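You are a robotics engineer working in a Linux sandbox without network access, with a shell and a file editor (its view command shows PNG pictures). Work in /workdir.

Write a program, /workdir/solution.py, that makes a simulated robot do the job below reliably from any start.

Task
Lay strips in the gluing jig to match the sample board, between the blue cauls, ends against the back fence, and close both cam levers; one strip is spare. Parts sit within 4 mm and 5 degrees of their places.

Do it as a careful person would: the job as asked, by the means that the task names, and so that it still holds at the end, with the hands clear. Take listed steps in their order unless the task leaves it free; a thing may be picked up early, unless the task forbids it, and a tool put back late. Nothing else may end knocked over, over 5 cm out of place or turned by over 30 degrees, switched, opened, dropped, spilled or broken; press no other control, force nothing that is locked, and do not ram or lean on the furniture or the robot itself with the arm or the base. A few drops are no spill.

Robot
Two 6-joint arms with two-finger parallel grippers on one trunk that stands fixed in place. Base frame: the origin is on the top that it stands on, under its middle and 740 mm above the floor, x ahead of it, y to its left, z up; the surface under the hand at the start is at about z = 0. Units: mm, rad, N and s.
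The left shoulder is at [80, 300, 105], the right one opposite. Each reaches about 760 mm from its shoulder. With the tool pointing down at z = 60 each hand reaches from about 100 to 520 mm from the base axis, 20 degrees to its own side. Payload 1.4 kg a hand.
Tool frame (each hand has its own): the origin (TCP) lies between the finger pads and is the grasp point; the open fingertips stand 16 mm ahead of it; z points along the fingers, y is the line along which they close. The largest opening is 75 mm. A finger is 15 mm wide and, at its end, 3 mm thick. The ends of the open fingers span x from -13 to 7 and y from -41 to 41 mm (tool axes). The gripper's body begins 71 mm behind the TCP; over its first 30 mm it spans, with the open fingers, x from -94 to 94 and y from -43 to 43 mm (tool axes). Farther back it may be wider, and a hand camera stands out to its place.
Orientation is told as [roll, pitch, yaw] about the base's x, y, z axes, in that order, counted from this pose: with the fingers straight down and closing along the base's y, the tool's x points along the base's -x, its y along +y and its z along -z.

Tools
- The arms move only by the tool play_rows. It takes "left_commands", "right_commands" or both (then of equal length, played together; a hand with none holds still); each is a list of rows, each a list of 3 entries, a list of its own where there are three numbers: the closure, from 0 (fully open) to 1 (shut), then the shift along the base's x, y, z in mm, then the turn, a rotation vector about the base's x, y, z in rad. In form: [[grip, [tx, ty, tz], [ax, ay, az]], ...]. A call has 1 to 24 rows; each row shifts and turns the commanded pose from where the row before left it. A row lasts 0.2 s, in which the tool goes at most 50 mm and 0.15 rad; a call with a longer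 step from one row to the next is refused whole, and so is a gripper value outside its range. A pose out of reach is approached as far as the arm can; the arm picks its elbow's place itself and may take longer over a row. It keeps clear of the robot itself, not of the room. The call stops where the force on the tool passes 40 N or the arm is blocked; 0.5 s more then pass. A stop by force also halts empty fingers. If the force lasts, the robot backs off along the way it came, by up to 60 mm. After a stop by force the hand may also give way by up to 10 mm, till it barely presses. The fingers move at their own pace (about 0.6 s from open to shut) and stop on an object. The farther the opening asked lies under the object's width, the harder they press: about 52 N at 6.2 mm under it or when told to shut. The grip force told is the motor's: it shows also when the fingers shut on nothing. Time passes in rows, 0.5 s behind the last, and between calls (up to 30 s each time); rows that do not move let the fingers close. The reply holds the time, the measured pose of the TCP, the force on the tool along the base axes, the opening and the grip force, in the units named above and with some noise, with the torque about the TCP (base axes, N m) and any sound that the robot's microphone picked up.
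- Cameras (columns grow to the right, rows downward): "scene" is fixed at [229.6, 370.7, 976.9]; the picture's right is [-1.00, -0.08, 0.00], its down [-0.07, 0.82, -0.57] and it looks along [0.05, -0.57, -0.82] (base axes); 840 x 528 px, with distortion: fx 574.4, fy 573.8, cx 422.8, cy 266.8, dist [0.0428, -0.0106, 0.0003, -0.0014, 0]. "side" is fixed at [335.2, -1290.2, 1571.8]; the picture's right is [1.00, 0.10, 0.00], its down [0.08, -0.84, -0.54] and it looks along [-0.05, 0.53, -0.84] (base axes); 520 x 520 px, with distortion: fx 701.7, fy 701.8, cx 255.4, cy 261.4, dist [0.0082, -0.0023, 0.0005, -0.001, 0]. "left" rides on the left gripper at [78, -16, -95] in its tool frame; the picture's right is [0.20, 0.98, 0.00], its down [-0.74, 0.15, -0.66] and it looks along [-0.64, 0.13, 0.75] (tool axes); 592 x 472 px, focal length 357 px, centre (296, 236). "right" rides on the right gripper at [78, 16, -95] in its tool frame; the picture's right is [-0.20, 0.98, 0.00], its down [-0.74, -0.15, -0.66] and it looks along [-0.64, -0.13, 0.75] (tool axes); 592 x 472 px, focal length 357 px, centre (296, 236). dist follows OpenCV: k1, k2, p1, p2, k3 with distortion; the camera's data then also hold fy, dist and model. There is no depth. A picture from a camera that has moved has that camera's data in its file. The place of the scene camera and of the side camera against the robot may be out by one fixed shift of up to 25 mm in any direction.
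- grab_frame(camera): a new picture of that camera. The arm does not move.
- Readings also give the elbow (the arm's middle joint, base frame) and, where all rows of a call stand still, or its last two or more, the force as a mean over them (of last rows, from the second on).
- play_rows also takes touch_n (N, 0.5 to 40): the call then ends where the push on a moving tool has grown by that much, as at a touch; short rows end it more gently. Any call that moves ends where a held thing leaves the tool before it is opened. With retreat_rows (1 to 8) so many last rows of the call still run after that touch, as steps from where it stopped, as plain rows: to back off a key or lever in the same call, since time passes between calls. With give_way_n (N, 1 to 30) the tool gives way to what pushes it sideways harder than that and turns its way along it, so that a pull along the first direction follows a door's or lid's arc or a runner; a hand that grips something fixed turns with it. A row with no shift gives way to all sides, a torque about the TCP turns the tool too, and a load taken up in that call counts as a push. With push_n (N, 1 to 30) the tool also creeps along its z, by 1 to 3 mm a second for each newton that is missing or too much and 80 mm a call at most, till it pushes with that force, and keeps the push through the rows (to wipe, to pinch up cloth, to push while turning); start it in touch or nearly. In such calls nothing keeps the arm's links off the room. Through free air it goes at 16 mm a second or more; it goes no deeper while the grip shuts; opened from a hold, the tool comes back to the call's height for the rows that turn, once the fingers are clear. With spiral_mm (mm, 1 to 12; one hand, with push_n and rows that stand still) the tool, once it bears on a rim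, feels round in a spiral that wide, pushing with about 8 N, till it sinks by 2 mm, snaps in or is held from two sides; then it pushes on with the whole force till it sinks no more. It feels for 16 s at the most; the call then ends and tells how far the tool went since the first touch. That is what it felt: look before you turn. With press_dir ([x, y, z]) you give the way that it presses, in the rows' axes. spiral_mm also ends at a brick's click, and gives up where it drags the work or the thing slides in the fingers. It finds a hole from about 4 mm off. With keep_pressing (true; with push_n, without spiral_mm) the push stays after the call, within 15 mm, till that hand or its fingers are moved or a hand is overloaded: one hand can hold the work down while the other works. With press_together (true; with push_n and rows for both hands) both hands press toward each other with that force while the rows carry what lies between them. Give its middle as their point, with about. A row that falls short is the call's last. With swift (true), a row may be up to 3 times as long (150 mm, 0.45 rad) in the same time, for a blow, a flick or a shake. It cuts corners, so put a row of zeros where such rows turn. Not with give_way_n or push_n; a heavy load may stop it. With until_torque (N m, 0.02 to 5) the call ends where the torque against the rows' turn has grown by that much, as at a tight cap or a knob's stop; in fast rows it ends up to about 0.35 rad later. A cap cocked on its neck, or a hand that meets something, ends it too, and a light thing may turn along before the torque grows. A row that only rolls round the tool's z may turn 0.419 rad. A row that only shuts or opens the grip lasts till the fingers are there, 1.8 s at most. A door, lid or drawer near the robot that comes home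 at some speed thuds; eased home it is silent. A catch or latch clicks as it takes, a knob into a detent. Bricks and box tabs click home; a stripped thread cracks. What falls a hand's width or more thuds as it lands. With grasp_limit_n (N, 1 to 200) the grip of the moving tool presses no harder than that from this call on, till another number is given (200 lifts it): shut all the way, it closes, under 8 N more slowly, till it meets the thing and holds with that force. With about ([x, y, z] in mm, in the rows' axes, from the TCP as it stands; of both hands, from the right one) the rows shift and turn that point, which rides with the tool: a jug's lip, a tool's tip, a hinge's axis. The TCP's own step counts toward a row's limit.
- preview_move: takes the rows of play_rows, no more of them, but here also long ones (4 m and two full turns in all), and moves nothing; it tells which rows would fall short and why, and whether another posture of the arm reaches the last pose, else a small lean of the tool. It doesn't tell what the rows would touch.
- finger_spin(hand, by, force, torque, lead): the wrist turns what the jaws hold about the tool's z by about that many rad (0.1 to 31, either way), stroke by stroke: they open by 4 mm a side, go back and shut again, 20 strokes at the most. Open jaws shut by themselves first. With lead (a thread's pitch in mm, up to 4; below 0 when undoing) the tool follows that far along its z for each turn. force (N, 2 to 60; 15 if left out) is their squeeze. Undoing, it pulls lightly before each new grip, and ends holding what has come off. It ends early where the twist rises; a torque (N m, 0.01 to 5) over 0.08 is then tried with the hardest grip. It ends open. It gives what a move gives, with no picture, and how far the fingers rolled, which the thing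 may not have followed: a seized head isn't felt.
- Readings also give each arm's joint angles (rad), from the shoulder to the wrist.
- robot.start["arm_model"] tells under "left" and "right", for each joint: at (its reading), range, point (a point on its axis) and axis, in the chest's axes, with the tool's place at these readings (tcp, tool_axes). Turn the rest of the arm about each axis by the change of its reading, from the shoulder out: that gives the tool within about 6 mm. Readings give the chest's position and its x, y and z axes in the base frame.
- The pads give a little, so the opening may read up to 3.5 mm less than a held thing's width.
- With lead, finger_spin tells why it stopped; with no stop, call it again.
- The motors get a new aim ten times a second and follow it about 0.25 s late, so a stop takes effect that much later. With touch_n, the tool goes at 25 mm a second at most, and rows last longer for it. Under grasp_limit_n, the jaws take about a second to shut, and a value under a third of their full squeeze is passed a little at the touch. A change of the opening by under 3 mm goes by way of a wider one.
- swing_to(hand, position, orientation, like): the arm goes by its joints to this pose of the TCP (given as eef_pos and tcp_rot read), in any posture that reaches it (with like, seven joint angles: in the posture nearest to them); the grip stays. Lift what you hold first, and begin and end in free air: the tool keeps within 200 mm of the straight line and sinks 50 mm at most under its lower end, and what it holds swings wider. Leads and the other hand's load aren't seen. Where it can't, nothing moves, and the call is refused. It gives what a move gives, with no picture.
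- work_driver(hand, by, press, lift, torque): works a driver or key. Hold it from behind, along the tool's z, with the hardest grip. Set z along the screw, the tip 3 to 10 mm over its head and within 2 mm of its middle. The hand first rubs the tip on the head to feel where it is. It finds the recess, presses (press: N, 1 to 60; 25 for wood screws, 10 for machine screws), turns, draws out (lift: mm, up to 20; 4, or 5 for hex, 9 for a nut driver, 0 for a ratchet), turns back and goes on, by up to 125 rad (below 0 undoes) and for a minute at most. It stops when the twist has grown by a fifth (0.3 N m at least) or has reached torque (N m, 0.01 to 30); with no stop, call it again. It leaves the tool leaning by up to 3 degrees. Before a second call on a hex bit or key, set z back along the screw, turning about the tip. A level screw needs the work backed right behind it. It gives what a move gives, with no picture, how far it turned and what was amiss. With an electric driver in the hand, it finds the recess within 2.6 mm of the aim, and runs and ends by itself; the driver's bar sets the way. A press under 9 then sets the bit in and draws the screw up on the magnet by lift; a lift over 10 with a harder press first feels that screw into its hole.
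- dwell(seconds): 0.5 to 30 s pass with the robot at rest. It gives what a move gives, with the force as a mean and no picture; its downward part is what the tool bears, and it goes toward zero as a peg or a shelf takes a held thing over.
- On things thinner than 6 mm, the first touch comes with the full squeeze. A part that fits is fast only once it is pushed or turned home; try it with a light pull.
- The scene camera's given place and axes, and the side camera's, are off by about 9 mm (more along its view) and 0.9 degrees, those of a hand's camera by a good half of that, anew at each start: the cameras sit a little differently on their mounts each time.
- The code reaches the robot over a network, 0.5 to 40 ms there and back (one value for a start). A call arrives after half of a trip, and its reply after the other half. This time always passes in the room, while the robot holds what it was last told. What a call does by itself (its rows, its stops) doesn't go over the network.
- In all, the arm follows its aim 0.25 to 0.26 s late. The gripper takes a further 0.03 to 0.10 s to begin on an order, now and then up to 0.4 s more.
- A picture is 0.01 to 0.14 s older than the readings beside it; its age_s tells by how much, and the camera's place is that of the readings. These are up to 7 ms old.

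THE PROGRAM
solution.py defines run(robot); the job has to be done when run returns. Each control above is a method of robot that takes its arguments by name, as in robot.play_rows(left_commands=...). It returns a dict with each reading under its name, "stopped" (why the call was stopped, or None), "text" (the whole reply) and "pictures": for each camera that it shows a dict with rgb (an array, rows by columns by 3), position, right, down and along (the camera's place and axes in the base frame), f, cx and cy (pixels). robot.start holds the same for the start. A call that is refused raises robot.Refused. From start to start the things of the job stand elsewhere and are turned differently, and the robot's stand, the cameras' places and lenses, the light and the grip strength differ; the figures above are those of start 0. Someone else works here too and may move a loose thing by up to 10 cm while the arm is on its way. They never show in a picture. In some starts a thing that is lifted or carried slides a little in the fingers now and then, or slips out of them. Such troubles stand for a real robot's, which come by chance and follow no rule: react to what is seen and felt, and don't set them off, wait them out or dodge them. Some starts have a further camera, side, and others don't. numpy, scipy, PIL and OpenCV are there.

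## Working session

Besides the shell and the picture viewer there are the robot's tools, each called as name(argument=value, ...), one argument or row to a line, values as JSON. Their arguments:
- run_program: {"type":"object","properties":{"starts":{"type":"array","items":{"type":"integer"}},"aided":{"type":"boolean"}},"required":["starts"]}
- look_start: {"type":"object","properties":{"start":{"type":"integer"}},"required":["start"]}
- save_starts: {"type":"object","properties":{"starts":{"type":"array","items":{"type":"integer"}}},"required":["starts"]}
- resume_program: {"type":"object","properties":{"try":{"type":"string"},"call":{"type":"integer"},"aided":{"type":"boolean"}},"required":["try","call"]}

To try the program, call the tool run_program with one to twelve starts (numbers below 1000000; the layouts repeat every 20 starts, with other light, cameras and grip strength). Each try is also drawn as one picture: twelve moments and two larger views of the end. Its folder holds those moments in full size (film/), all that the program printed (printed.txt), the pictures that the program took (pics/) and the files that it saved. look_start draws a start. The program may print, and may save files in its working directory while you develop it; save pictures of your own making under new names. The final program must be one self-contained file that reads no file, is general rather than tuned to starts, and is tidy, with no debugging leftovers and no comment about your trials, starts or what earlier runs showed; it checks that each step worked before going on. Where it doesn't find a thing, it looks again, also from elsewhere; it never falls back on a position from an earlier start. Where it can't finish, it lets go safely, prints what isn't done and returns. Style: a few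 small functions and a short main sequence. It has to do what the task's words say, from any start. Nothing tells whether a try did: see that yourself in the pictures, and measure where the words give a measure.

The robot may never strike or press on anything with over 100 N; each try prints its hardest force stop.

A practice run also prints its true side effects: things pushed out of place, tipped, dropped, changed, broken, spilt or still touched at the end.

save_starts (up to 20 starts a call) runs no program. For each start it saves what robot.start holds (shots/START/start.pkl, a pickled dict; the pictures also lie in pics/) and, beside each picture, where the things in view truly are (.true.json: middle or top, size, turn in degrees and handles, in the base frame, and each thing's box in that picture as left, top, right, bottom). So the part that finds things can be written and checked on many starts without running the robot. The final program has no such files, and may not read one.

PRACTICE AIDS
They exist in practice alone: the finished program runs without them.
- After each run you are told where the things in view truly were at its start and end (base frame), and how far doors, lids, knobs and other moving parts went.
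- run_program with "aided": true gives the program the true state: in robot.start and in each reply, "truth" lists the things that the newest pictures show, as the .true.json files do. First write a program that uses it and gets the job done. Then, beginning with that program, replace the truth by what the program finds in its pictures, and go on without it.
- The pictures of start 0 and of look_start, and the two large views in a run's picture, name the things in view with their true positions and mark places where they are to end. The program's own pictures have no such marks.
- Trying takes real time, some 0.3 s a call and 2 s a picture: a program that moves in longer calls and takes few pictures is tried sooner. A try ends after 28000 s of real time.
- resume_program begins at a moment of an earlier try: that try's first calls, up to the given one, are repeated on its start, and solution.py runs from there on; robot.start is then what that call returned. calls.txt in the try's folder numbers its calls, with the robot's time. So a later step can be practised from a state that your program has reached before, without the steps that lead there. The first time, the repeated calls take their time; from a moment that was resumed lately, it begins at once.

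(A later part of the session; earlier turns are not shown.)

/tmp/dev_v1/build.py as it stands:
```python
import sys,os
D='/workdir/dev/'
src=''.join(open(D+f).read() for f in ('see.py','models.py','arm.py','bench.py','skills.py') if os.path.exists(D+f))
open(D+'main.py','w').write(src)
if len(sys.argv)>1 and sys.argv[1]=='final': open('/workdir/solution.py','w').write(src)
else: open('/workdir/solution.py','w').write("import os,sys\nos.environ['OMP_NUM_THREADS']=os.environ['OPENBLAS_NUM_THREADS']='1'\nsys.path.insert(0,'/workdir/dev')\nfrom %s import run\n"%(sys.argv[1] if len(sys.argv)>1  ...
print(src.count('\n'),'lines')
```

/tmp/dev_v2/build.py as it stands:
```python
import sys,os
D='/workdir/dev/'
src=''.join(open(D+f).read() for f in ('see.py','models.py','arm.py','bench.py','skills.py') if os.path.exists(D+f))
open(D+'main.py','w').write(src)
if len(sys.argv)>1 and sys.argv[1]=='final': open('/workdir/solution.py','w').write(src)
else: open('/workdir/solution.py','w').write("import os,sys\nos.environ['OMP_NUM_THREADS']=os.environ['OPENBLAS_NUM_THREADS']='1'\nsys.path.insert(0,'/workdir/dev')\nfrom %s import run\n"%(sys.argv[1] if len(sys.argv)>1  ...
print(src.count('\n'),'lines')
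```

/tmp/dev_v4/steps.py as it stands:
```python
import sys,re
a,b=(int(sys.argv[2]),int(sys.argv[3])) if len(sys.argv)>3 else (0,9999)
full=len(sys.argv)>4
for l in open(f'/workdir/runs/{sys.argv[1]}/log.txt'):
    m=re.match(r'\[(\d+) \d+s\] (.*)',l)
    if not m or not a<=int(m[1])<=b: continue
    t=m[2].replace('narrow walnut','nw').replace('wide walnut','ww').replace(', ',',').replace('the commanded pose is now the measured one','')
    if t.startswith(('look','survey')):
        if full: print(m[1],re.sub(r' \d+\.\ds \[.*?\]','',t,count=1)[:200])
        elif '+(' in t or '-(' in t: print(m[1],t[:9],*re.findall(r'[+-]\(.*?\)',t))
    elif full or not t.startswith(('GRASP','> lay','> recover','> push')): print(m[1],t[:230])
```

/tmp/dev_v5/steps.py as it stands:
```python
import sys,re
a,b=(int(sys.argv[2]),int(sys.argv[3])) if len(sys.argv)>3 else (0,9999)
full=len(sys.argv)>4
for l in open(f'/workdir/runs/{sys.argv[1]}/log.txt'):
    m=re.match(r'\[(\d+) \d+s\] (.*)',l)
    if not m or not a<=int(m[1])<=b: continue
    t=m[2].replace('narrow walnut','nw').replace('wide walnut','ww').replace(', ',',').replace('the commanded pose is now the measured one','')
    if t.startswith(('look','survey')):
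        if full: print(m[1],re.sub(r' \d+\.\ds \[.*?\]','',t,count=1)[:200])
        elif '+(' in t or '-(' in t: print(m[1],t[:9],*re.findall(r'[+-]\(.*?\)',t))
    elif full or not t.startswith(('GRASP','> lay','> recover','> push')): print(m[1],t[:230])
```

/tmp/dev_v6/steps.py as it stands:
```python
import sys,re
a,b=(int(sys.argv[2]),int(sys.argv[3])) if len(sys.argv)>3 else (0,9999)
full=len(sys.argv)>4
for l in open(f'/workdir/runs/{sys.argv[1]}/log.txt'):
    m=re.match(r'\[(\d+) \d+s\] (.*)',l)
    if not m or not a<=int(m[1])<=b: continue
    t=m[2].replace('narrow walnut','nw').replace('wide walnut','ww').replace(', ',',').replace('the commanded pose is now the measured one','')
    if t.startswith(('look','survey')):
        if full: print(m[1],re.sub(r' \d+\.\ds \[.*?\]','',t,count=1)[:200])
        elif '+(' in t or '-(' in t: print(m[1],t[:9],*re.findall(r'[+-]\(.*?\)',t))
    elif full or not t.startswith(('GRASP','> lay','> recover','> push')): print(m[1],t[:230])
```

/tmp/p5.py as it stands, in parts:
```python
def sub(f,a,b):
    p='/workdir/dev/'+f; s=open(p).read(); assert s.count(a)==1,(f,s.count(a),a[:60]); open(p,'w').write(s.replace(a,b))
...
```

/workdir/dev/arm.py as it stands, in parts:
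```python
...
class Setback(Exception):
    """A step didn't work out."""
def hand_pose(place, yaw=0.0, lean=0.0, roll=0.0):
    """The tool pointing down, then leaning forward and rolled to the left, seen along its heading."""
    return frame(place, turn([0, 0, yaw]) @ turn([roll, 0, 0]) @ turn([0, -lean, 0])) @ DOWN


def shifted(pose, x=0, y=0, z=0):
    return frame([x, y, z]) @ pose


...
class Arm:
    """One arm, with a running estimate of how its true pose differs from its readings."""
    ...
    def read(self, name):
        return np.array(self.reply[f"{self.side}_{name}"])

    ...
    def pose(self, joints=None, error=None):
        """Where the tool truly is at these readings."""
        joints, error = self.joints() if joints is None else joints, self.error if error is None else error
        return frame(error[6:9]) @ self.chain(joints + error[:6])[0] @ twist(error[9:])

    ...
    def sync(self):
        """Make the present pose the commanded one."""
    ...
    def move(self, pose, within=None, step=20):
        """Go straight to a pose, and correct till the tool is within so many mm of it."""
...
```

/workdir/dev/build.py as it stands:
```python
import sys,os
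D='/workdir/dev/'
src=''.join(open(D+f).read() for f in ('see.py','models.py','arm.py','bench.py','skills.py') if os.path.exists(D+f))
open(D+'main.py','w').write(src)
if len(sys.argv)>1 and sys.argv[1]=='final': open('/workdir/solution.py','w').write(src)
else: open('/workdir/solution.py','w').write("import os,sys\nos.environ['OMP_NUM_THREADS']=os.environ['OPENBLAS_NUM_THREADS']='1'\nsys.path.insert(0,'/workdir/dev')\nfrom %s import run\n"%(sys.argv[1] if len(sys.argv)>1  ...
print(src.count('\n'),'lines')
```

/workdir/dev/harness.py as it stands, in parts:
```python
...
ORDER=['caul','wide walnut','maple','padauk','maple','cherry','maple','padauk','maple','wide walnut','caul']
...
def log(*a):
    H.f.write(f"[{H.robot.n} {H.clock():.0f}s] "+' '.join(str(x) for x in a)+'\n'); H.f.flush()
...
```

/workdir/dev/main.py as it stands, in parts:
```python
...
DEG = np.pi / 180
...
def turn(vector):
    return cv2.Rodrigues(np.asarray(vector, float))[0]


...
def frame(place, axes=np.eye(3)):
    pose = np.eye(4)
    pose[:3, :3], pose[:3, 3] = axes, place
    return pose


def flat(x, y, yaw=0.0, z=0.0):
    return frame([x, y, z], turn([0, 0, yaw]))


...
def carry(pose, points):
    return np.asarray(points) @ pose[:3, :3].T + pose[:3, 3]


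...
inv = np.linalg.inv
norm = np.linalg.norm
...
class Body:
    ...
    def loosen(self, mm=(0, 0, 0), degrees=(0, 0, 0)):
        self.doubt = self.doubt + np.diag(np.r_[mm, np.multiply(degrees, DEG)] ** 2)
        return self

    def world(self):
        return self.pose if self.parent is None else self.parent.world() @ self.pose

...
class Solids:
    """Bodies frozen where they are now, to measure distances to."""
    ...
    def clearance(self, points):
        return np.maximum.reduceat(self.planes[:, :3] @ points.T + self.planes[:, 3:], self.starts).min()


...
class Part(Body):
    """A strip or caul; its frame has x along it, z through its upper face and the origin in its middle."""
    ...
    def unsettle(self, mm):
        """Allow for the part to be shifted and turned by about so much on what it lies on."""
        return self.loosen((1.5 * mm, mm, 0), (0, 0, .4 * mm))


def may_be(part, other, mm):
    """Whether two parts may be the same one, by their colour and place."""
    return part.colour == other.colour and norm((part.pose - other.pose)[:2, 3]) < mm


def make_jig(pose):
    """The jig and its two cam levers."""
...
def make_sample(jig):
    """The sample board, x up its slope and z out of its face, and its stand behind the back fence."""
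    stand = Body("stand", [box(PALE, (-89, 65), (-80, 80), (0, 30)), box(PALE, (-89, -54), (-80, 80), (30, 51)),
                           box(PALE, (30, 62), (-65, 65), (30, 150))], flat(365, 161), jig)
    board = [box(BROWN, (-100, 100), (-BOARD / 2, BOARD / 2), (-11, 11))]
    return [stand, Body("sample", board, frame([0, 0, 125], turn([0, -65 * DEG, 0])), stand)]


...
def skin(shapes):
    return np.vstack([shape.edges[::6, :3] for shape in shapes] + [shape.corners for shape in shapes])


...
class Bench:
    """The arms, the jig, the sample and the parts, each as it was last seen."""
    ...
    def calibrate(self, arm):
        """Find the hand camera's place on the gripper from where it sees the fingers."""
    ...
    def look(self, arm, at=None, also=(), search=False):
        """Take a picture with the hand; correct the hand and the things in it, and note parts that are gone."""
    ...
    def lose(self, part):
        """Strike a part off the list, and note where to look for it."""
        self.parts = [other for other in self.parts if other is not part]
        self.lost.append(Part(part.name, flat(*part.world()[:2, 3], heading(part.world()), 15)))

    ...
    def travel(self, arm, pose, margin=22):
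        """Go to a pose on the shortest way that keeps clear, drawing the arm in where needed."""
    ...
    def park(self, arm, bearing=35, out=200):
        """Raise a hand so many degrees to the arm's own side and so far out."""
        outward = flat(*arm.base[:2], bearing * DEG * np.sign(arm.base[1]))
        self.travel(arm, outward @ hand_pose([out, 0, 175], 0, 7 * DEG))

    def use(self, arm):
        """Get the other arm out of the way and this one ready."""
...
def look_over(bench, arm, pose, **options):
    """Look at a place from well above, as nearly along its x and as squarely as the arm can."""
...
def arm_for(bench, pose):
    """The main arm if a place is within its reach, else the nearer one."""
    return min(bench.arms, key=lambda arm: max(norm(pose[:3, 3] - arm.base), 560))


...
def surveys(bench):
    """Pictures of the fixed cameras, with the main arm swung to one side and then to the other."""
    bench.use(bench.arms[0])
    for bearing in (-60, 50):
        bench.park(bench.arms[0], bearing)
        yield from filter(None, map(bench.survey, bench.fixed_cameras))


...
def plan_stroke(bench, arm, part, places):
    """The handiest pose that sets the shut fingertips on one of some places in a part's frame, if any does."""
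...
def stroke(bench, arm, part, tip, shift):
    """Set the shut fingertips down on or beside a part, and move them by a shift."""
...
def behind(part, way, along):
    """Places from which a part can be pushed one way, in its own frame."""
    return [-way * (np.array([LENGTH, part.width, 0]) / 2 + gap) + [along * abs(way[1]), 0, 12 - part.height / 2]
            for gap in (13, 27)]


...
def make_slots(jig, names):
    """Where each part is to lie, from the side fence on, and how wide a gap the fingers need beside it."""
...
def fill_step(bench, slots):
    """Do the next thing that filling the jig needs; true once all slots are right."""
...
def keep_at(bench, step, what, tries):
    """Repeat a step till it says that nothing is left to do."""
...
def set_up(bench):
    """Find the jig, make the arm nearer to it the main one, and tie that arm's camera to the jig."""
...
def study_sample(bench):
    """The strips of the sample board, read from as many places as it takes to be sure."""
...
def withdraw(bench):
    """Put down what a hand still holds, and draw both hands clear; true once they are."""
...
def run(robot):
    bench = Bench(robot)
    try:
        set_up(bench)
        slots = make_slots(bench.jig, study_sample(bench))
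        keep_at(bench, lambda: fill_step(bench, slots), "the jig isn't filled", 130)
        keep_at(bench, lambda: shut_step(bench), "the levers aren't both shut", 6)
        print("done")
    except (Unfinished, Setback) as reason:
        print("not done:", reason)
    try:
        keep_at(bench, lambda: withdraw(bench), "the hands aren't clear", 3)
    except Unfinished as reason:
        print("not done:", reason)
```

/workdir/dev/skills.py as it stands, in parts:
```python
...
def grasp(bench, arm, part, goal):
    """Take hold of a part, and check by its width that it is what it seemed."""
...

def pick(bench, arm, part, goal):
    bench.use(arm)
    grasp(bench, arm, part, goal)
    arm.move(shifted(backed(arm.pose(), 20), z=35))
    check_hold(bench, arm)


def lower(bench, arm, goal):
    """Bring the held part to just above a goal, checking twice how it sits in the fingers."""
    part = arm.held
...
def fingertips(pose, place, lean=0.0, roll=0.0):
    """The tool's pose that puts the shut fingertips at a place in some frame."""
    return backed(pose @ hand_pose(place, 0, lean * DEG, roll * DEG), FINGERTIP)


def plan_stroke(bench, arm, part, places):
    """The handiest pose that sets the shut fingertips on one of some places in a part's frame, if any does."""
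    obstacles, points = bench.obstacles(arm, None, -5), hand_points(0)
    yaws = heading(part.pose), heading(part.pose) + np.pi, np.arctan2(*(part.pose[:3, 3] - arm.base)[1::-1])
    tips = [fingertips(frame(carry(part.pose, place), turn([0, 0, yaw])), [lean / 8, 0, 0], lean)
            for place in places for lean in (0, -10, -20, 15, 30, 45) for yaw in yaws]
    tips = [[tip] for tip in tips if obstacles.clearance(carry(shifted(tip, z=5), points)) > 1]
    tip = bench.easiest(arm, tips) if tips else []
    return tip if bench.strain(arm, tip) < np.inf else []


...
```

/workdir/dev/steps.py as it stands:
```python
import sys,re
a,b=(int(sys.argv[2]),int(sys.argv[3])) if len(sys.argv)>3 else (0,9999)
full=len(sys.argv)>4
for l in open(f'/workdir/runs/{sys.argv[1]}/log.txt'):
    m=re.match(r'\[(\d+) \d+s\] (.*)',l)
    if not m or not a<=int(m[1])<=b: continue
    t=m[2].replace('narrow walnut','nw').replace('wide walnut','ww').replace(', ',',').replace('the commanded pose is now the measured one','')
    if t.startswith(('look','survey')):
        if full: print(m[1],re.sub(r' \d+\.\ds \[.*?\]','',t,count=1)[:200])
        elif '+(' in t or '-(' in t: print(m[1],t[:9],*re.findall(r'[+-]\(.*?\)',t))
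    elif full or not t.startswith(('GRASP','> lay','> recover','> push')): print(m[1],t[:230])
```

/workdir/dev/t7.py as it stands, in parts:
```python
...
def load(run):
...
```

```bash
cd /workdir/dev; cat > goon.py <<'EOF'
"""dev: goes on from a moment at which N parts lie in the jig"""
import harness
from harness import *
N=8
def main(robot):
    b=Bench(robot)
    for a in b.arms: a.sync()
    b.jig,*b.levers=make_jig(flat(288,134)); b.sample=make_sample(b.jig); a=b.arms[0]; b.working=a
    def put():
        b.parts=[Part(s.name,s.pose) for s in make_slots(b.jig,ORDER[1:-1])[:N]]
        for p in b.parts: p.seated=p.measured=True
    put()
    for p in b.parts: p.parent,p.pose=b.jig,inv(b.jig.pose)@p.pose
    b.park(a); b.calibrate(a)
    b.travel(a,b.jig.pose@hand_pose([10,130,130],lean=5*DEG)); b.look(a,also=[b.jig.loosen((16,16,0),(0,0,1))]); put()
    slots=make_slots(b.jig,ORDER[1:-1]); list(surveys(b))
    b.parts=[p for p in b.parts if p.seated or p.name!='maple']
    b.lost=[Part('maple',flat(623,506,116*DEG,15))]
    try:
        keep_at(b,lambda:fill_step(b,slots[:N+1]),'not filled',30); print('done')
    except Unfinished as e: print('not done',e)
    withdraw(b)
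def run(robot): harness.run(robot,main)
EOF
python3 build.py goon
```

```text
1784 lines
```

resume_program(
  try="035_start316",
  call=345,
  aided=true,
)

```text
start 316: the program ran to its end; ended at 828 s after 109 calls; force stops 0; side effects: gj strip4 is still touched; picture: runs/038_start316/film.png
truly, at the start (base frame, mm): blue caul middle [215.0, 602.0, 20.0], turned 2.0 degrees; wide walnut strip middle [272.0, -114.0, 11.0], turned -4.0 degrees; narrow maple strip middle [321.0, 585.0, 11.0], turned -9.0 degrees; narrow padauk strip middle [385.0, -81.0, 11.0], turned -1.0 degrees; narrow maple strip middle [625.0, 508.0, 11.0], turned 26.0 degrees; wide cherry strip middle [150.0, 528.0, 11.0], turned 6.0 degrees; narrow maple strip middle [186.0, -66.0, 11.0], turned -8.0 degrees; narrow padauk strip middle [435.0, 566.0, 11.0], turned 4.0 degrees; narrow maple strip middle [424.0, -111.0, 11.0], turned 3.0 degrees; wide walnut strip middle [381.0, 590.0, 11.0], turned 3.0 degrees; blue caul middle [554.0, -104.0, 20.0], turned 169.0 degrees; narrow walnut strip middle [335.0, -75.0, 11.0], turned 1.0 degrees; far cam lever middle [389.0, 120.0, 31.0], turned to 0.0 degrees (shut 0.0, open 100.0); near cam lever middle [279.0, 120.0, 31.0], turned to 0.0 degrees (shut 0.0, open 100.0)
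truly, at the end (base frame, mm): blue caul middle [340.0, 400.0, 32.0], turned -90.0 degrees; wide walnut strip middle [272.0, -114.0, 11.0], turned -4.0 degrees; narrow maple strip middle [339.0, 352.0, 23.0], turned -90.0 degrees; narrow padauk strip middle [340.0, 254.0, 23.0], turned 90.0 degrees; narrow maple strip middle [325.0, -6.0, 155.0], turned -84.0 degrees; wide cherry strip middle [340.0, 295.0, 23.0], turned -90.0 degrees; narrow maple strip middle [340.0, 320.0, 23.0], turned 90.0 degrees; narrow padauk strip middle [340.0, 336.0, 23.0], turned -90.0 degrees; narrow maple strip middle [340.0, 270.0, 23.0], turned 90.0 degrees; wide walnut strip middle [338.0, 375.0, 23.0], turned -90.0 degrees; blue caul middle [554.0, -104.0, 20.0], turned 169.0 degrees; narrow walnut strip middle [335.0, -75.0, 11.0], turned 1.0 degrees; near cam lever middle [279.0, 120.0, 31.0], turned to 0.0 degrees (shut 0.0, open 100.0); far cam lever middle [389.0, 120.0, 31.0], turned to 0.0 degrees (shut 0.0, open 100.0)
truly, parts that move: far cam lever turns from 0 (shut) to 100 (open) degrees: 0 at the start, 0 to 0 on the way, 0 at the end; near cam lever turns from 0 (shut) to 100 (open) degrees: 0 at the start, 0 to 0 on the way, 0 at the end
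ed',30); print('done')
                     ~~~~~~~~~^^^^^^^^^^^^^^^
  File "/workdir/dev/main.py", line 1635, in fill_step
    set_aside(bench, holder)
    ~~~~~~~~~^^^^^^^^^^^^^^^
  File "/workdir/dev/harness.py", line 36, in g
    log('>',name,desc(*a,**k)); return f(*a,**k)
                                       ~^^^^^^^^
  File "/workdir/dev/main.py", line 1366, in set_aside
    bench.survey(bench.fixed_cameras[0])
                 ~~~~~~~~~~~~~~~~~~~^^^
IndexError: list index out of range


109 calls 828s real 281s
```

```bash
cd /workdir/dev; sed -i "s/    for a in b.arms: a.sync()/    b.fixed_cameras=['scene']\n    for a in b.arms: a.sync()/" goon.py; python3 steps.py 038_start316 0 200 f | cut -c1-210; python3 - <<'EOF'
import pickle
L=pickle.load(open('/workdir/runs/038_start316/log.pkl','rb'))
for i,(n,k,r) in enumerate(L):
    for t in r.get('truth') or []:
        if 'sample' in t['name']: print(i+1,t['centre'],t['tilt'],end=' | ')
EOF
```

```text
9 look o001 [1385.0,0.76] | caul[0.0,0.0,0.0,0.0]; maple[1.0,0.0,0.0,0.0]; padauk[0.0,0.0,0.0,0.0]; cherry[0.0,0.0,0.0,0.0]; maple[0.0,0.0,0.0,0.0]; padauk[-0.0,0.0,0.0,0.0]; maple[0.0,-0.0,0.0,0.0]; ww
11 > hunt 
13 look o002 [128.0,0.71] | 
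13 STRAY 1.8s maple [637,509,8] 120 side [0.0,-0.0,1.0] seen 1 | *maple[4.9,-19.0,0.0,-0.2] tilt90/90
15 look o003 [159.0,0.33] | 
15 STRAY 4.2s maple [644,505,8] 120 side [0.0,0.0,1.0] seen 2 | *maple[-2.4,-22.7,0.0,-0.5] tilt90/90
15 > work_free 
15 > stroke left maple [644,505,8] 120[-54. -31.   0.] at [ -1. -30.   4.] z -0.71
17 look o004 [158.0,0.65] | *maple[-3.1,-22.8,0.0,-0.5] tilt90/90
41 > hunt 
43 look o005 [162.0,0.54] |  MISS maple[591,477,8]
43 STRAY 1.7s maple [604,489,8] 117 side [-0.0,-0.0,1.0] seen 1 | *maple[4.7,-17.7,0.0,0.1] tilt90/90
45 look o006 [300.0,0.45] | 
45 STRAY 3.5s maple [602,486,8] 117 side [-0.0,-0.0,1.0] seen 1 | *maple[2.7,-14.3,0.0,0.1] tilt90/90
47 look o007 [195.0,0.36] | 
47 STRAY 5.3s maple [605,478,8] 117 side [0.0,0.0,1.0] seen 2 | *maple[-5.4,-13.3,0.0,0.0] tilt90/90
47 > work_free 
47 > stroke left maple [605,478,8] 117[-55. -28.   0.] at [ 69. -30.   4.] z -0.71
49 look o008 [181.0,0.76] | *maple[-5.4,-12.3,0.0,-0.3] tilt90/90
66 > hunt 
68 look o009 [283.0,0.42] |  MISS maple[546,454,8]
68 STRAY 1.9s maple [539,460,8] 136 side [-0.0,-0.0,1.0] seen 0 | *maple[7.8,4.7,0.0,25.2] tilt90/90
70 look o010 [332.0,0.63] | 
70 STRAY 3.4s maple [544,453,8] 135 side [-0.0,-0.0,1.0] seen 1 | *maple[0.1,2.1,0.0,24.4] tilt90/90
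72 look o011 [375.0,0.58] | 
72 STRAY 5.9s maple [543,452,8] 133 side [0.0,-0.0,1.0] seen 2 | *maple[-0.9,3.7,0.0,22.0] tilt90/90
72 > pick left maple [543,452,8] 133
75 look o012 [526.0,0.8] | *maple[2.2,-1.2,0.0,23.2] tilt90/90
77 look o013 [434.0,0.72] | *maple[1.8,-2.0,0.0,23.3] tilt90/90
77 GRASP back -0 lean -10 roll 0 open 28 j3 59 maple 0.83 fill 0.90
87 look o014 [494.0,0.75] | *maple[-1.7,0.2,1.1,81.0] tilt91/89
87 > hand_over 
94 look o015 [819.0,0.71] | *maple[-0.7,-5.5,-2.1,-86.8] tilt89/90
97 look o016 [356.0,0.81] | *maple[2.9,0.8,5.0,-4.2] tilt46/47
99 look o017 [1101.0,0.7] +(nw [333,-75,11] 91) | *maple[-0.2,-0.6,2.1,-3.4] tilt46/47
101 look o018 [1184.0,0.75] | *maple[0.6,-0.6,2.3,-3.4] tilt46/47
101 GRASP back 40 lean -0 roll 0 open 28 j3 107 maple 0.72 fill 0.74
109 look o019 [1226.0,0.76] | *maple[-0.3,0.7,2.4,-3.5] tilt46/46
109 > set_aside 
109 Traceback (most recent call last):
1 [652.0, 295.0, 125.0] 64 | 2 [652.0, 295.0, 125.0] 64 | 3 [652.0, 295.0, 125.0] 64 | 4 [652.0, 295.0, 125.0] 64 | 5 [652.0, 295.0, 125.0] 64 | 6 [652.0, 295.0, 125.0] 64 | 7 [652.0, 295.0, 125.0] 64 | 8 [652.0, 295.0, 125.0] 64 | 9 [652.0, 295.0, 125.0] 64 | 12 [652.0, 295.0, 125.0] 64 | 13 [652.0, 295.0, 125.0] 64 | 14 [652.0, 295.0, 125.0] 64 | 15 [652.0, 295.0, 125.0] 64 | 16 [652.0, 295.0, 125.0] 64 | 17 [652.0, 295.0, 125.0] 64 | 18 [652.0, 295.0, 125.0] 64 | 19 [652.0, 295.0, 125.0] 64 | 20 [652.0, 295.0, 125.0] 64 | 21 [652.0, 295.0, 125.0] 64 | 22 [652.0, 295.0, 125.0] 64 | 23 [652.0, 295.0, 125.0] 64 | 24 [652.0, 295.0, 125.0] 64 | 25 [652.0, 295.0, 125.0] 64 | 26 [652.0, 295.0, 125.0] 64 | 27 [652.0, 295.0, 125.0] 64 | 28 [652.0, 295.0, 125.0] 64 | 29 [652.0, 295.0, 125.0] 65 | 30 [653.0, 295.0, 125.0] 65 | 31 [653.0, 295.0, 125.0] 65 | 32 [653.0, 295.0, 125.0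] 65 | 33 [653.0, 295.0, 125.0] 65 | 34 [653.0, 295.0, 125.0] 65 | 35 [653.0, 295.0, 125.0] 65 | 36 [653.0, 295.0, 125.0] 65 | 37 [653.0, 295.0, 125.0] 65 | 38 [653.0, 295.0, 125.0] 65 | 39 [653.0, 295.0, 125.0] 65 | 40 [653.0, 295.0, 125.0] 65 | 41 [653.0, 295.0, 125.0] 65 | 42 [653.0, 295.0, 125.0] 65 | 43 [653.0, 295.0, 125.0] 65 | 44 [653.0, 295.0, 125.0] 65 | 45 [653.0, 295.0, 125.0] 65 | 46 [653.0, 295.0, 125.0] 65 | 47 [653.0, 295.0, 125.0] 65 | 48 [653.0, 295.0, 125.0] 65 | 49 [653.0, 295.0, 125.0] 65 | 50 [653.0, 295.0, 125.0] 65 | 51 [653.0, 295.0, 125.0] 65 | 52 [653.0, 295.0, 125.0] 65 | 53 [653.0, 295.0, 125.0] 65 | 54 [653.0, 295.0, 125.0] 65 | 55 [653.0, 295.0, 125.0] 65 | 56 [653.0, 295.0, 125.0] 65 | 57 [653.0, 295.0, 125.0] 65 | 58 [653.0, 295.0, 125.0] 65 | 59 [653.0, 295.0, 125.0] 65 | 60 [653.0, 295.0, 125.0] 65 | 61 [653.0, 295.0, 125.0] 65 | 62 [653.0, 295.0, 125.0] 65 | 63 [653.0, 295.0, 125.0] 65 | 64 [653.0, 295.0, 125.0] 65 | 65 [653.0, 295.0, 125.0] 65 | 66 [653.0, 295.0, 125.0] 65 | 67 [653.0, 295.0, 125.0] 65 | 68 [653.0, 295.0, 125.0] 65 | 69 [653.0, 295.0, 125.0] 65 | 70 [653.0, 295.0, 125.0] 65 | 71 [653.0, 295.0, 125.0] 65 | 72 [653.0, 295.0, 125.0] 65 | 73 [653.0, 295.0, 125.0] 65 | 74 [653.0, 295.0, 125.0] 65 | 75 [653.0, 295.0, 125.0] 65 | 76 [653.0, 295.0, 125.0] 65 | 77 [653.0, 295.0, 125.0] 65 | 78 [653.0, 295.0, 125.0] 65 | 79 [653.0, 295.0, 125.0] 65 | 80 [653.0, 295.0, 125.0] 65 | 81 [653.0, 295.0, 125.0] 65 | 82 [653.0, 295.0, 125.0] 65 | 83 [653.0, 295.0, 125.0] 65 | 84 [653.0, 295.0, 125.0] 65 | 85 [653.0, 295.0, 125.0] 65 | 86 [653.0, 288.0, 131.0] 63 | 87 [653.0, 288.0, 131.0] 63 | 88 [650.0, 292.0, 124.0] 63 | 89 [650.0, 292.0, 124.0] 63 | 90 [650.0, 292.0, 124.0] 63 | 91 [650.0, 292.0, 124.0] 63 | 92 [650.0, 292.0, 124.0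] 63 | 93 [650.0, 292.0, 124.0] 63 | 94 [650.0, 292.0, 124.0] 63 | 95 [650.0, 292.0, 124.0] 63 | 96 [650.0, 292.0, 124.0] 63 | 97 [650.0, 292.0, 124.0] 63 | 98 [650.0, 292.0, 124.0] 63 | 99 [650.0, 292.0, 124.0] 63 | 100 [650.0, 292.0, 124.0] 63 | 101 [650.0, 292.0, 124.0] 63 | 102 [650.0, 292.0, 124.0] 63 | 103 [650.0, 292.0, 124.0] 63 | 104 [650.0, 292.0, 124.0] 63 | 105 [650.0, 292.0, 124.0] 63 | 106 [650.0, 292.0, 124.0] 63 | 107 [650.0, 292.0, 124.0] 63 | 
```

```bash
cd /workdir; python3 - <<'EOF'
import glob,re,pickle,numpy as np
for f in sorted(glob.glob('runs/03[13]_start*/log.txt')+glob.glob('runs/029_start*/log.txt')):
    L=open(f).read().split('\n'); out=[]
    for i,l in enumerate(L):
        m=re.search(r'> pick (\w+) (\w+) \[(\d+), (-?\d+)',l)
        if m and int(m[3])>520:
            for l2 in L[i+2:i+4]:
                e=re.search(r'\*\w+\[(.*?)\]',l2)
                if e: out.append(f"{m[1][0]}({m[3]},{m[4]}):{','.join(e[1].split(',')[:2])}"); break
    try:
        P=pickle.load(open(f[:-3]+'pkl','rb')); S=[]
        for i,(n,k,r) in enumerate(P):
            for t in r.get('truth') or []:
                if 'sample' in t['name'] and (not S or S[-1][1]!=t['centre']): S.append((i+1,t['centre']))
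    except Exception as e: S=[e]
    print(f[5:17],*out,'| sample',S[1:5])
EOF
```

```text
029_start262 r(595,-331):-0.6,-0.3 l(573,264):-0.8,0.4 | sample []
029_start267 r(548,-434):0.7,1.7 r(551,15):-5.1,0.7 | sample []
029_start268 | sample []
029_start271 r(567,-445):-0.6,-1.3 | sample []
029_start274 | sample []
029_start275 | sample []
031_start276 | sample []
031_start277 l(590,520):-1.2,2.0 l(562,-46):0.0,-1.4 | sample []
031_start278 l(562,547):4.1,1.8 l(562,47):-1.7,0.6 | sample []
031_start279 l(615,536):4.0,0.7 l(598,20):-0.1,0.4 | sample []
031_start280 r(584,-40):0.2,-1.2 r(604,-563):0.7,-2.4 r(523,-83):1.0,-3.8 | sample []
031_start283 r(637,-413):1.2,-2.4 r(636,-407):-14.8,-0.7 l(598,126):-2.4,-0.2 | sample []
033_start276 l(626,499):2.7,1.1 l(560,477):0.8,-1.2 l(555,-113):-0.0,4.3 | sample []
033_start285 r(574,-436):4.5,0.4 r(558,48):5.9,-1.9 r(561,49):-5.9,2.6 | sample []
033_start286 l(532,554):2.4,1.0 l(632,-13):-9.3,0.0 l(551,32):-1.3,0.5 | sample []
033_start290 r(611,-525):-1.4,1.1 r(696,-377):0.1,0.1 l(606,91):2.6,0.7 | sample [(312, [653.0, -204.0, 125.0])]
033_start292 r(561,51):-3.7,-2.7 r(605,-510):-0.9,-2.4 | sample []
033_start293 r(535,-525):0.2,0.3 r(586,24):0.2,1.9 | sample []
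```

```bash
cd /workdir/dev; cat > /tmp/wf2.py <<'EOF'
exec(open('/tmp/p5.py').read())
sub('skills.py','''def pick(bench, arm, part, goal):
    bench.use(arm)
    grasp(bench, arm, part, goal)
''','''def pick(bench, arm, part, goal):
    """Grasp a part and lift it, first drawing it out if it lies under the sample board's edge."""
    bench.use(arm)
    grasp(bench, arm, part, goal)
    board, over = bench.sample[1], [carry(shifted(part.world(), z=z), skin(part.shapes)) for z in (25, 50)]
    if Solids([board]).clearance(np.vstack(over)) < 8:
        aside = board.world()[:3, 1] * np.sign((inv(board.world()) @ part.world())[1, 3])
        arm.move(frame(28 * aside + [0, 0, 3]) @ arm.pose(), step=10)
''')
sub('skills.py','''    tips = [fingertips(frame(carry(part.pose, place), turn([0, 0, yaw])), [lean / 8, 0, 0], lean)
            for place in places for lean in (0, -10, -20, 15, 30, 45) for yaw in yaws]
''','''    slants = [(lean, 0) for lean in (0, -10, -20, 15, 30, 45)] + list(product((50, 60), (90 * DEG, -90 * DEG)))
    tips = [fingertips(frame(carry(part.pose, place), turn([0, 0, yaw])), [lean / 8, 0, 0], lean) @ flat(0, 0, spin)
            for place in places for lean, spin in slants for yaw in yaws]
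''')
EOF
python3 /tmp/wf2.py; python3 build.py goon
(timeout 560 python3 t34.py 16,0,1,2,3,4,5,6,7,8 > /tmp/a.txt 2>&1 &) ; timeout 560 python3 t34.py 9,10,11,12,13,14,15,17,18,19 > /tmp/b.txt 2>&1; sleep 8; cat /tmp/a.txt /tmp/b.txt
```

```text
1790 lines
16 maple side [629. 508.] d606 ok 26 [('l', [-1, -30, 4], [0, 62], 45)] 2s
16 maple side [615. 506.] d592 ok 16 [('l', [70, -30, 4], [0, 62], 45)] 1s
16 maple moved [705. 513.] d679 ok 13 [('l', [-1, -27, 1], [0, 62], 50)] 1s
0 maple side [614. -54.] d606 ok 16 [('r', [3, -29, 4], [0, 62], 45)] 1s
0 maple moved [660. -14.] d665 ok 12 [('r', [3, -27, 1], [0, 62], 50)] 1s
1 maple side [ 612. -457.] d574 ok 14 [('r', [-1, -29, 4], [0, 62], 45)] 1s
3 maple side [614. 118.] d694 ok 4 [('l', [-1, -29, 4], [0, 62], 45)] 1s
3 maple side [ 637. -441.] d594 ok 15 [('r', [-1, -29, 4], [0, 62], 45)] 1s
3 maple side [ 646. -408.] d596 ok 15 [('r', [-2, -29, 4], [0, 62], 45)] 1s
3 maple moved [ 711. -396.] d658 ok 11 [('r', [-2, -27, 1], [0, 62], 50)] 0s
6 maple side [625. -19.] d649 ok 12 [('r', [-69, -30, 4], [0, 62], 45)] 0s
6 maple side [643.   6.] d653 ok 19 [('l', [-74, -5, 8], [62, 0], 50), ('l', [-73, 33, 4], [0, -62], 45), ('l', [-119, -4, 4], [62, 0], 60)] 3s
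6 maple moved [711. -43.] d736 ok 20 [('r', [1, -42, 1], [0, 62], 60), ('r', [1, -27, 1], [0, 62], 50)] 1s
13 maple side [601.  33.] d635 ok 15 [('l', [-1, -30, 4], [0, 62], 45)] 2s
14 maple moved [413. 618.] d475 ok 4 [('l', [0, -35, 1], [0, 62], 0)] 3s
19 maple side [613. 541.] d603 ok 15 [('l', [3, -29, 4], [0, 62], 45)] 1s
19 maple side [648. 527.] d631 ok 14 [('l', [2, -30, 4], [0, 62], 50), ('l', [2, -29, 4], [0, 62], 45)] 1s
```

```bash
cd /workdir/dev; cat > fardrop.py <<'EOF'
"""dev: one far maple is pushed farther out, far maples are dropped right after their lift"""
import harness
from harness import *
rng=np.random.default_rng(int(time.time()*1000)%100000+os.getpid())
S=dict(left=None,count=0)
def main(robot):
    play=Arm.play
    def staged(s,aims,**k):
        if s.held is not None and S['left'] is not None and s.opening==0 and len(aims)>3:
            n=S['left']; S['left']=None
            if n: play(s,aims[:n])
            log('DROP',s.held.name,np.round(s.held.world()[:3,3]).tolist())
            s.opening=s.held.width+12; play(s,aims[n:n+2]); s.sync(); s.opening=0
            raise Setback('staged drop')
        play(s,aims,**k)
    Arm.play=staged
    pk=M.pick
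    def pick(b,a,p,g):
        pk(b,a,p,g)
        if p.name=='maple' and norm(p.world()[:2,3]-a.base[:2])>490 and S['count']<2 and not p.on_side: S['count']+=1; S['left']=int(rng.integers(0,3))
    M.pick=pick
    b=Bench(robot); set_up(b); study_sample(b); a=b.arms[0]; slots=make_slots(b.jig,['maple','maple'])[:3]
    P=sorted([p for p in b.parts if p.name=='maple'],key=lambda p:-p.pose[0,3]); near=[Part('maple',p.pose) for p in P if p.pose[0,3]<500]
    cand=M.candidates
    M.candidates=lambda b,s,l:[p for p in cand(b,s,l) if not any(may_be(p,q,30) for q in near)]
    p=P[0]; arm=arm_for(b,p.pose); M.look_over(b,arm,p.pose,at=p.unsettle(2.5))
    way=np.array([0,1.,0])*np.sign(p.pose[:3,1]@(p.pose[:3,3]-arm.base))
    for tip in plan_stroke(b,arm,p,behind(p,way,0)):
        M.stroke(b,arm,p,tip,70*p.pose[:3,:3]@way); p.pose=p.pose@frame(55*way); b.lose(p)
    try:
        keep_at(b,lambda:fill_step(b,slots),'not filled',50); print('done')
    except Unfinished as e: print('not done',e)
    withdraw(b)
def run(robot):
    harness.verdict=lambda r:None
    harness.run(robot,main)
EOF
python3 build.py fardrop
```

```text
1790 lines
```

run_program(
  starts=[116,103,119,100,106,113],
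  aided=true,
)

```text
start 116: the program ran to its end; ended at 533 s after 314 calls; force stops 0; side effects: none; picture: runs/039_start116/film.png
truly, at the start (base frame, mm): blue caul middle [215.0, 602.0, 20.0], turned 2.0 degrees; wide walnut strip middle [272.0, -114.0, 11.0], turned -4.0 degrees; narrow maple strip middle [321.0, 585.0, 11.0], turned -9.0 degrees; narrow padauk strip middle [385.0, -81.0, 11.0], turned -1.0 degrees; narrow maple strip middle [625.0, 508.0, 11.0], turned 26.0 degrees; wide cherry strip middle [150.0, 528.0, 11.0], turned 6.0 degrees; narrow maple strip middle [186.0, -66.0, 11.0], turned -8.0 degrees; narrow padauk strip middle [435.0, 566.0, 11.0], turned 4.0 degrees; narrow maple strip middle [424.0, -111.0, 11.0], turned 3.0 degrees; wide walnut strip middle [381.0, 590.0, 11.0], turned 3.0 degrees; blue caul middle [554.0, -104.0, 20.0], turned 169.0 degrees; narrow walnut strip middle [335.0, -75.0, 11.0], turned 1.0 degrees; far cam lever middle [389.0, 120.0, 31.0], turned to 0.0 degrees (shut 0.0, open 100.0); near cam lever middle [279.0, 120.0, 31.0], turned to 0.0 degrees (shut 0.0, open 100.0)
truly, at the end (base frame, mm): blue caul middle [340.0, 400.0, 32.0], turned -90.0 degrees; wide walnut strip middle [284.0, -114.0, 11.0], turned -7.0 degrees; narrow maple strip middle [321.0, 585.0, 11.0], turned -9.0 degrees; narrow padauk strip middle [385.0, -81.0, 11.0], turned -1.0 degrees; narrow maple strip middle [339.0, 382.0, 23.0], turned 90.0 degrees; wide cherry strip middle [150.0, 528.0, 11.0], turned 6.0 degrees; narrow maple strip middle [186.0, -66.0, 11.0], turned -8.0 degrees; narrow padauk strip middle [435.0, 566.0, 11.0], turned 4.0 degrees; narrow maple strip middle [340.0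, 366.0, 23.0], turned 90.0 degrees; wide walnut strip middle [381.0, 590.0, 11.0], turned 3.0 degrees; blue caul middle [554.0, -104.0, 20.0], turned 169.0 degrees; near cam lever middle [279.0, 120.0, 31.0], turned to -0.0 degrees (shut 0.0, open 100.0); far cam lever middle [389.0, 120.0, 31.0], turned to 0.0 degrees (shut 0.0, open 100.0); narrow walnut strip middle [335.0, -75.0, 11.0], turned 1.0 degrees; striped sample board middle [653.0, 295.0, 125.0], turned -90.0 degrees
truly, parts that move: far cam lever turns from 0 (shut) to 100 (open) degrees: 0 at the start, 0 to 0 on the way, 0 at the end; near cam lever turns from 0 (shut) to 100 (open) degrees: 0 at the start, 0 to 0 on the way, -0 at the end
done
setback: staged drop / setback: staged drop
314 calls 533s real 691s

start 103: the program ran to its end; ended at 182 s after 107 calls; force stops 0; side effects: gj strip4 is still touched; picture: runs/039_start103/film.png
truly, at the start (base frame, mm): blue caul middle [288.0, 126.0, 20.0], turned -178.0 degrees; wide walnut strip middle [278.0, -514.0, 11.0], turned -5.0 degrees; narrow maple strip middle [342.0, 122.0, 11.0], turned 4.0 degrees; narrow padauk strip middle [375.0, -572.0, 11.0], turned 2.0 degrees; narrow maple strip middle [601.0, 123.0, 11.0], turned 7.0 degrees; wide cherry strip middle [215.0, 130.0, 11.0], turned -15.0 degrees; narrow maple strip middle [126.0, -461.0, 11.0], turned -8.0 degrees; narrow padauk strip middle [467.0, 107.0, 11.0], turned 8.0 degrees; narrow maple strip middle [634.0, -418.0, 11.0], turned 11.0 degrees; wide walnut strip middle [396.0, 170.0, 11.0], turned -3.0 degrees; blue caul middle [433.0, -503.0, 20.0], turned -1.0 degrees; narrow walnut strip middle [335.0, -525.0, 11.0], turned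 1.0 degrees; near cam lever middle [279.0, -330.0, 31.0], turned to 0.0 degrees (shut 0.0, open 100.0); far cam lever middle [389.0, -330.0, 31.0], turned to 0.0 degrees (shut 0.0, open 100.0)
truly, at the end (base frame, mm): blue caul middle [288.0, 126.0, 20.0], turned -178.0 degrees; wide walnut strip middle [278.0, -514.0, 11.0], turned -5.0 degrees; narrow maple strip middle [342.0, 122.0, 11.0], turned 4.0 degrees; narrow padauk strip middle [375.0, -572.0, 11.0], turned 2.0 degrees; narrow maple strip middle [600.0, 123.0, 68.0], turned 8.0 degrees; wide cherry strip middle [215.0, 130.0, 11.0], turned -15.0 degrees; narrow maple strip middle [126.0, -461.0, 11.0], turned -8.0 degrees; narrow padauk strip middle [467.0, 107.0, 11.0], turned 8.0 degrees; narrow maple strip middle [705.0, -432.0, 11.0], turned 3.0 degrees; wide walnut strip middle [396.0, 170.0, 11.0], turned -3.0 degrees; blue caul middle [340.0, -50.0, 32.0], turned 90.0 degrees; near cam lever middle [279.0, -330.0, 31.0], turned to 0.0 degrees (shut 0.0, open 100.0); narrow walnut strip middle [335.0, -525.0, 11.0], turned 1.0 degrees; far cam lever middle [389.0, -330.0, 31.0], turned to 0.0 degrees (shut 0.0, open 100.0); striped sample board middle [653.0, -155.0, 125.0], turned -90.0 degrees
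truly, parts that move: near cam lever turns from 0 (shut) to 100 (open) degrees: 0 at the start, 0 to 0 on the way, 0 at the end; far cam lever turns from 0 (shut) to 100 (open) degrees: 0 at the start, 0 to 0 on the way, 0 at the end
not done there is no free place for the maple
kdir/dev/fardrop.py", line 33, in main
    withdraw(b)
    ~~~~~~~~^^^
  File "/workdir/dev/main.py", line 1772, in withdraw
    set_aside(bench, arm)
    ~~~~~~~~~^^^^^^^^^^^^
  File "/workdir/dev/harness.py", line 36, in g
    log('>',name,desc(*a,**k)); return f(*a,**k)
                                       ~^^^^^^^^
  File "/workdir/dev/main.py", line 1382, in set_aside
    raise Unfinished(f"there is no free place for the {part.name}")
main.Unfinished: there is no free place for the maple


107 calls 182s real 255s

start 119: the program ran to its end; ended at 481 s after 289 calls; force stops 0; side effects: none; picture: runs/039_start119/film.png
truly, at the start (base frame, mm): blue caul middle [295.0, 607.0, 20.0], turned -2.0 degrees; wide walnut strip middle [280.0, -75.0, 11.0], turned -2.0 degrees; narrow maple strip middle [339.0, 579.0, 11.0], turned 4.0 degrees; narrow padauk strip middle [379.0, -107.0, 11.0], turned 1.0 degrees; narrow maple strip middle [622.0, 541.0, 11.0], turned 7.0 degrees; wide cherry strip middle [162.0, 564.0, 11.0], turned -25.0 degrees; narrow maple strip middle [176.0, -44.0, 11.0], turned -4.0 degrees; narrow padauk strip middle [456.0, 671.0, 11.0], turned 1.0 degrees; narrow maple strip middle [601.0, 20.0, 11.0], turned 31.0 degrees; wide walnut strip middle [397.0, 600.0, 11.0], turned -7.0 degrees; blue caul middle [457.0, -149.0, 20.0], turned 179.0 degrees; narrow walnut strip middle [335.0, -75.0, 11.0], turned 1.0 degrees; far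 cam lever middle [389.0, 120.0, 31.0], turned to 0.0 degrees (shut 0.0, open 100.0); near cam lever middle [279.0, 120.0, 31.0], turned to 0.0 degrees (shut 0.0, open 100.0)
truly, at the end (base frame, mm): blue caul middle [340.0, 400.0, 32.0], turned -90.0 degrees; wide walnut strip middle [280.0, -75.0, 11.0], turned -2.0 degrees; narrow maple strip middle [339.0, 579.0, 11.0], turned 4.0 degrees; narrow padauk strip middle [379.0, -107.0, 11.0], turned 1.0 degrees; narrow maple strip middle [340.0, 365.0, 23.0], turned -91.0 degrees; wide cherry strip middle [162.0, 564.0, 11.0], turned -25.0 degrees; narrow maple strip middle [176.0, -44.0, 11.0], turned -4.0 degrees; narrow padauk strip middle [456.0, 671.0, 11.0], turned 1.0 degrees; narrow maple strip middle [340.0, 382.0, 23.0], turned 90.0 degrees; wide walnut strip middle [397.0, 600.0, 11.0], turned -7.0 degrees; blue caul middle [457.0, -149.0, 20.0], turned 179.0 degrees; near cam lever middle [279.0, 120.0, 31.0], turned to 0.0 degrees (shut 0.0, open 100.0); far cam lever middle [389.0, 120.0, 31.0], turned to 0.0 degrees (shut 0.0, open 100.0); narrow walnut strip middle [335.0, -75.0, 11.0], turned 1.0 degrees; striped sample board middle [653.0, 295.0, 125.0], turned -90.0 degrees
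truly, parts that move: far cam lever turns from 0 (shut) to 100 (open) degrees: 0 at the start, 0 to 0 on the way, 0 at the end; near cam lever turns from 0 (shut) to 100 (open) degrees: 0 at the start, 0 to 0 on the way, 0 at the end
done
setback: staged drop / setback: the maple has slipped / setback: the left arm: stopped in row 3 (left hand): the held thing left the tool; the commanded pose is now the measured one / setback: staged drop
289 calls 481s real 629s

start 100: the program ran to its end; ended at 420 s after 246 calls; force stops 0; side effects: none; picture: runs/039_start100/film.png
truly, at the start (base frame, mm): blue caul middle [277.0, 19.0, 20.0], turned -5.0 degrees; wide walnut strip middle [279.0, -656.0, 11.0], turned 2.0 degrees; narrow maple strip middle [341.0, 13.0, 11.0], turned 2.0 degrees; narrow padauk strip middle [381.0, -635.0, 11.0], turned 179.0 degrees; narrow maple strip middle [584.0, -38.0, 11.0], turned -8.0 degrees; wide cherry strip middle [150.0, -34.0, 11.0], turned -16.0 degrees; narrow maple strip middle [117.0, -522.0, 11.0], turned 35.0 degrees; narrow padauk strip middle [450.0, 7.0, 11.0], turned 7.0 degrees; narrow maple strip middle [603.0, -562.0, 11.0], turned -3.0 degrees; wide walnut strip middle [392.0, 36.0, 11.0], turned 4.0 degrees; blue caul middle [427.0, -627.0, 20.0], turned 1.0 degrees; narrow walnut strip middle [335.0, -625.0, 11.0], turned 1.0 degrees; near cam lever middle [279.0, -430.0, 31.0], turned to 0.0 degrees (shut 0.0, open 100.0); far cam lever middle [389.0, -430.0, 31.0], turned to 0.0 degrees (shut 0.0, open 100.0)
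truly, at the end (base frame, mm): blue caul middle [340.0, -150.0, 32.0], turned -90.0 degrees; wide walnut strip middle [279.0, -656.0, 11.0], turned 2.0 degrees; narrow maple strip middle [341.0, 13.0, 11.0], turned 2.0 degrees; narrow padauk strip middle [381.0, -635.0, 11.0], turned 179.0 degrees; narrow maple strip middle [340.0, -184.0, 23.0], turned -90.0 degrees; wide cherry strip middle [150.0, -34.0, 11.0], turned -16.0 degrees; narrow maple strip middle [117.0, -522.0, 11.0], turned 35.0 degrees; narrow padauk strip middle [450.0, 7.0, 11.0], turned 7.0 degrees; narrow maple strip middle [339.0, -168.0, 23.0], turned -90.0 degrees; wide walnut strip middle [392.0, 36.0, 11.0], turned 4.0 degrees; blue caul middle [427.0, -627.0, 20.0], turned 1.0 degrees; near cam lever middle [279.0, -430.0, 31.0], turned to 0.0 degrees (shut 0.0, open 100.0); far cam lever middle [389.0, -430.0, 31.0], turned to 0.0 degrees (shut 0.0, open 100.0); narrow walnut strip middle [335.0, -625.0, 11.0], turned 1.0 degrees
truly, parts that move: near cam lever turns from 0 (shut) to 100 (open) degrees: 0 at the start, 0 to 0 on the way, 0 at the end; far cam lever turns from 0 (shut) to 100 (open) degrees: 0 at the start, 0 to 0 on the way, 0 at the end
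done
setback: staged drop / setback: staged drop
246 calls 420s real 576s

start 106: the program ran to its end; ended at 582 s after 318 calls; force stops 0; side effects: none; picture: runs/039_start106/film.png
truly, at the start (base frame, mm): blue caul middle [253.0, 607.0, 20.0], turned -21.0 degrees; wide walnut strip middle [284.0, -64.0, 11.0], turned 2.0 degrees; narrow maple strip middle [341.0, 588.0, 11.0], turned -4.0 degrees; narrow padauk strip middle [398.0, -73.0, 11.0], turned -10.0 degrees; narrow maple strip middle [545.0, 549.0, 11.0], turned -4.0 degrees; wide cherry strip middle [106.0, 525.0, 11.0], turned -31.0 degrees; narrow maple strip middle [182.0, 18.0, 11.0], turned 29.0 degrees; narrow padauk strip middle [461.0, 610.0, 11.0], turned 2.0 degrees; narrow maple strip middle [634.0, -22.0, 11.0], turned 10.0 degrees; wide walnut strip middle [396.0, 601.0, 11.0], turned 3.0 degrees; blue caul middle [552.0, 27.0, 20.0], turned 7.0 degrees; narrow walnut strip middle [335.0, -75.0, 11.0], turned 1.0 degrees; far cam lever middle [389.0, 120.0, 31.0], turned to 0.0 degrees (shut 0.0, open 100.0); near cam lever middle [279.0, 120.0, 31.0], turned to 0.0 degrees (shut 0.0, open 100.0)
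truly, at the end (base frame, mm): blue caul middle [340.0, 400.0, 32.0], turned -90.0 degrees; wide walnut strip middle [284.0, -64.0, 11.0], turned 2.0 degrees; narrow maple strip middle [341.0, 588.0, 11.0], turned -4.0 degrees; narrow padauk strip middle [398.0, -73.0, 11.0], turned -10.0 degrees; narrow maple strip middle [340.0, 382.0, 23.0], turned -90.0 degrees; wide cherry strip middle [106.0, 525.0, 11.0], turned -31.0 degrees; narrow maple strip middle [182.0, 18.0, 11.0], turned 29.0 degrees; narrow padauk strip middle [461.0, 610.0, 11.0], turned 2.0 degrees; narrow maple strip middle [340.0, 366.0, 23.0], turned 90.0 degrees; wide walnut strip middle [396.0, 601.0, 11.0], turned 3.0 degrees; blue caul middle [564.0, 28.0, 20.0], turned 13.0 degrees; near cam lever middle [279.0, 120.0, 31.0], turned to 0.0 degrees (shut 0.0, open 100.0); far cam lever middle [389.0, 120.0, 31.0], turned to 0.0 degrees (shut 0.0, open 100.0); narrow walnut strip middle [335.0, -75.0, 11.0], turned 1.0 degrees; striped sample board middle [653.0, 295.0, 125.0], turned -90.0 degrees
truly, parts that move: far cam lever turns from 0 (shut) to 100 (open) degrees: 0 at the start, 0 to 0 on the way, 0 at the end; near cam lever turns from 0 (shut) to 100 (open) degrees: 0 at the start, 0 to 0 on the way, 0 at the end
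done
setback: staged drop / setback: staged drop
318 calls 582s real 708s

start 113: the program ran to its end; ended at 723 s after 393 calls; force stops 0; side effects: none; picture: runs/039_start113/film.png
truly, at the start (base frame, mm): blue caul middle [277.0, 112.0, 20.0], turned 2.0 degrees; wide walnut strip middle [279.0, -585.0, 11.0], turned -5.0 degrees; narrow maple strip middle [346.0, 91.0, 11.0], turned -1.0 degrees; narrow padauk strip middle [373.0, -579.0, 11.0], turned -2.0 degrees; narrow maple strip middle [589.0, 29.0, 11.0], turned -19.0 degrees; wide cherry strip middle [189.0, -7.0, 11.0], turned -25.0 degrees; narrow maple strip middle [122.0, -571.0, 11.0], turned 5.0 degrees; narrow padauk strip middle [448.0, 53.0, 11.0], turned 1.0 degrees; narrow maple strip middle [538.0, -523.0, 11.0], turned -34.0 degrees; wide walnut strip middle [401.0, 63.0, 11.0], turned -2.0 degrees; blue caul middle [438.0, -596.0, 20.0], turned 4.0 degrees; narrow walnut strip middle [335.0, -575.0, 11.0], turned 1.0 degrees; near cam lever middle [279.0, -380.0, 31.0], turned to 0.0 degrees (shut 0.0, open 100.0); far cam lever middle [389.0, -380.0, 31.0], turned to 0.0 degrees (shut 0.0, open 100.0)
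truly, at the end (base frame, mm): blue caul middle [337.0, -100.0, 32.0], turned -90.0 degrees; wide walnut strip middle [279.0, -585.0, 11.0], turned -5.0 degrees; narrow maple strip middle [346.0, 91.0, 11.0], turned -1.0 degrees; narrow padauk strip middle [373.0, -579.0, 11.0], turned -2.0 degrees; narrow maple strip middle [728.0, -41.0, 8.0], turned 46.0 degrees; wide cherry strip middle [189.0, -7.0, 11.0], turned -25.0 degrees; narrow maple strip middle [122.0, -571.0, 11.0], turned 5.0 degrees; narrow padauk strip middle [448.0, 53.0, 11.0], turned 1.0 degrees; narrow maple strip middle [340.0, -118.0, 23.0], turned 90.0 degrees; wide walnut strip middle [401.0, 63.0, 11.0], turned -2.0 degrees; blue caul middle [438.0, -596.0, 20.0], turned 4.0 degrees; near cam lever middle [279.0, -380.0, 31.0], turned to 0.0 degrees (shut 0.0, open 100.0); far cam lever middle [389.0, -380.0, 31.0], turned to 0.0 degrees (shut 0.0, open 100.0); narrow walnut strip middle [335.0, -575.0, 11.0], turned 1.0 degrees; striped sample board middle [516.0, -228.0, 48.0], turned -90.0 degrees
truly, parts that move: near cam lever turns from 0 (shut) to 100 (open) degrees: 0 at the start, 0 to 0 on the way, 0 at the end; far cam lever turns from 0 (shut) to 100 (open) degrees: 0 at the start, 0 to 0 on the way, 0 at the end
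not done the maple can't be got at
setback: staged drop / setback: staged drop
393 calls 723s real 917s
```

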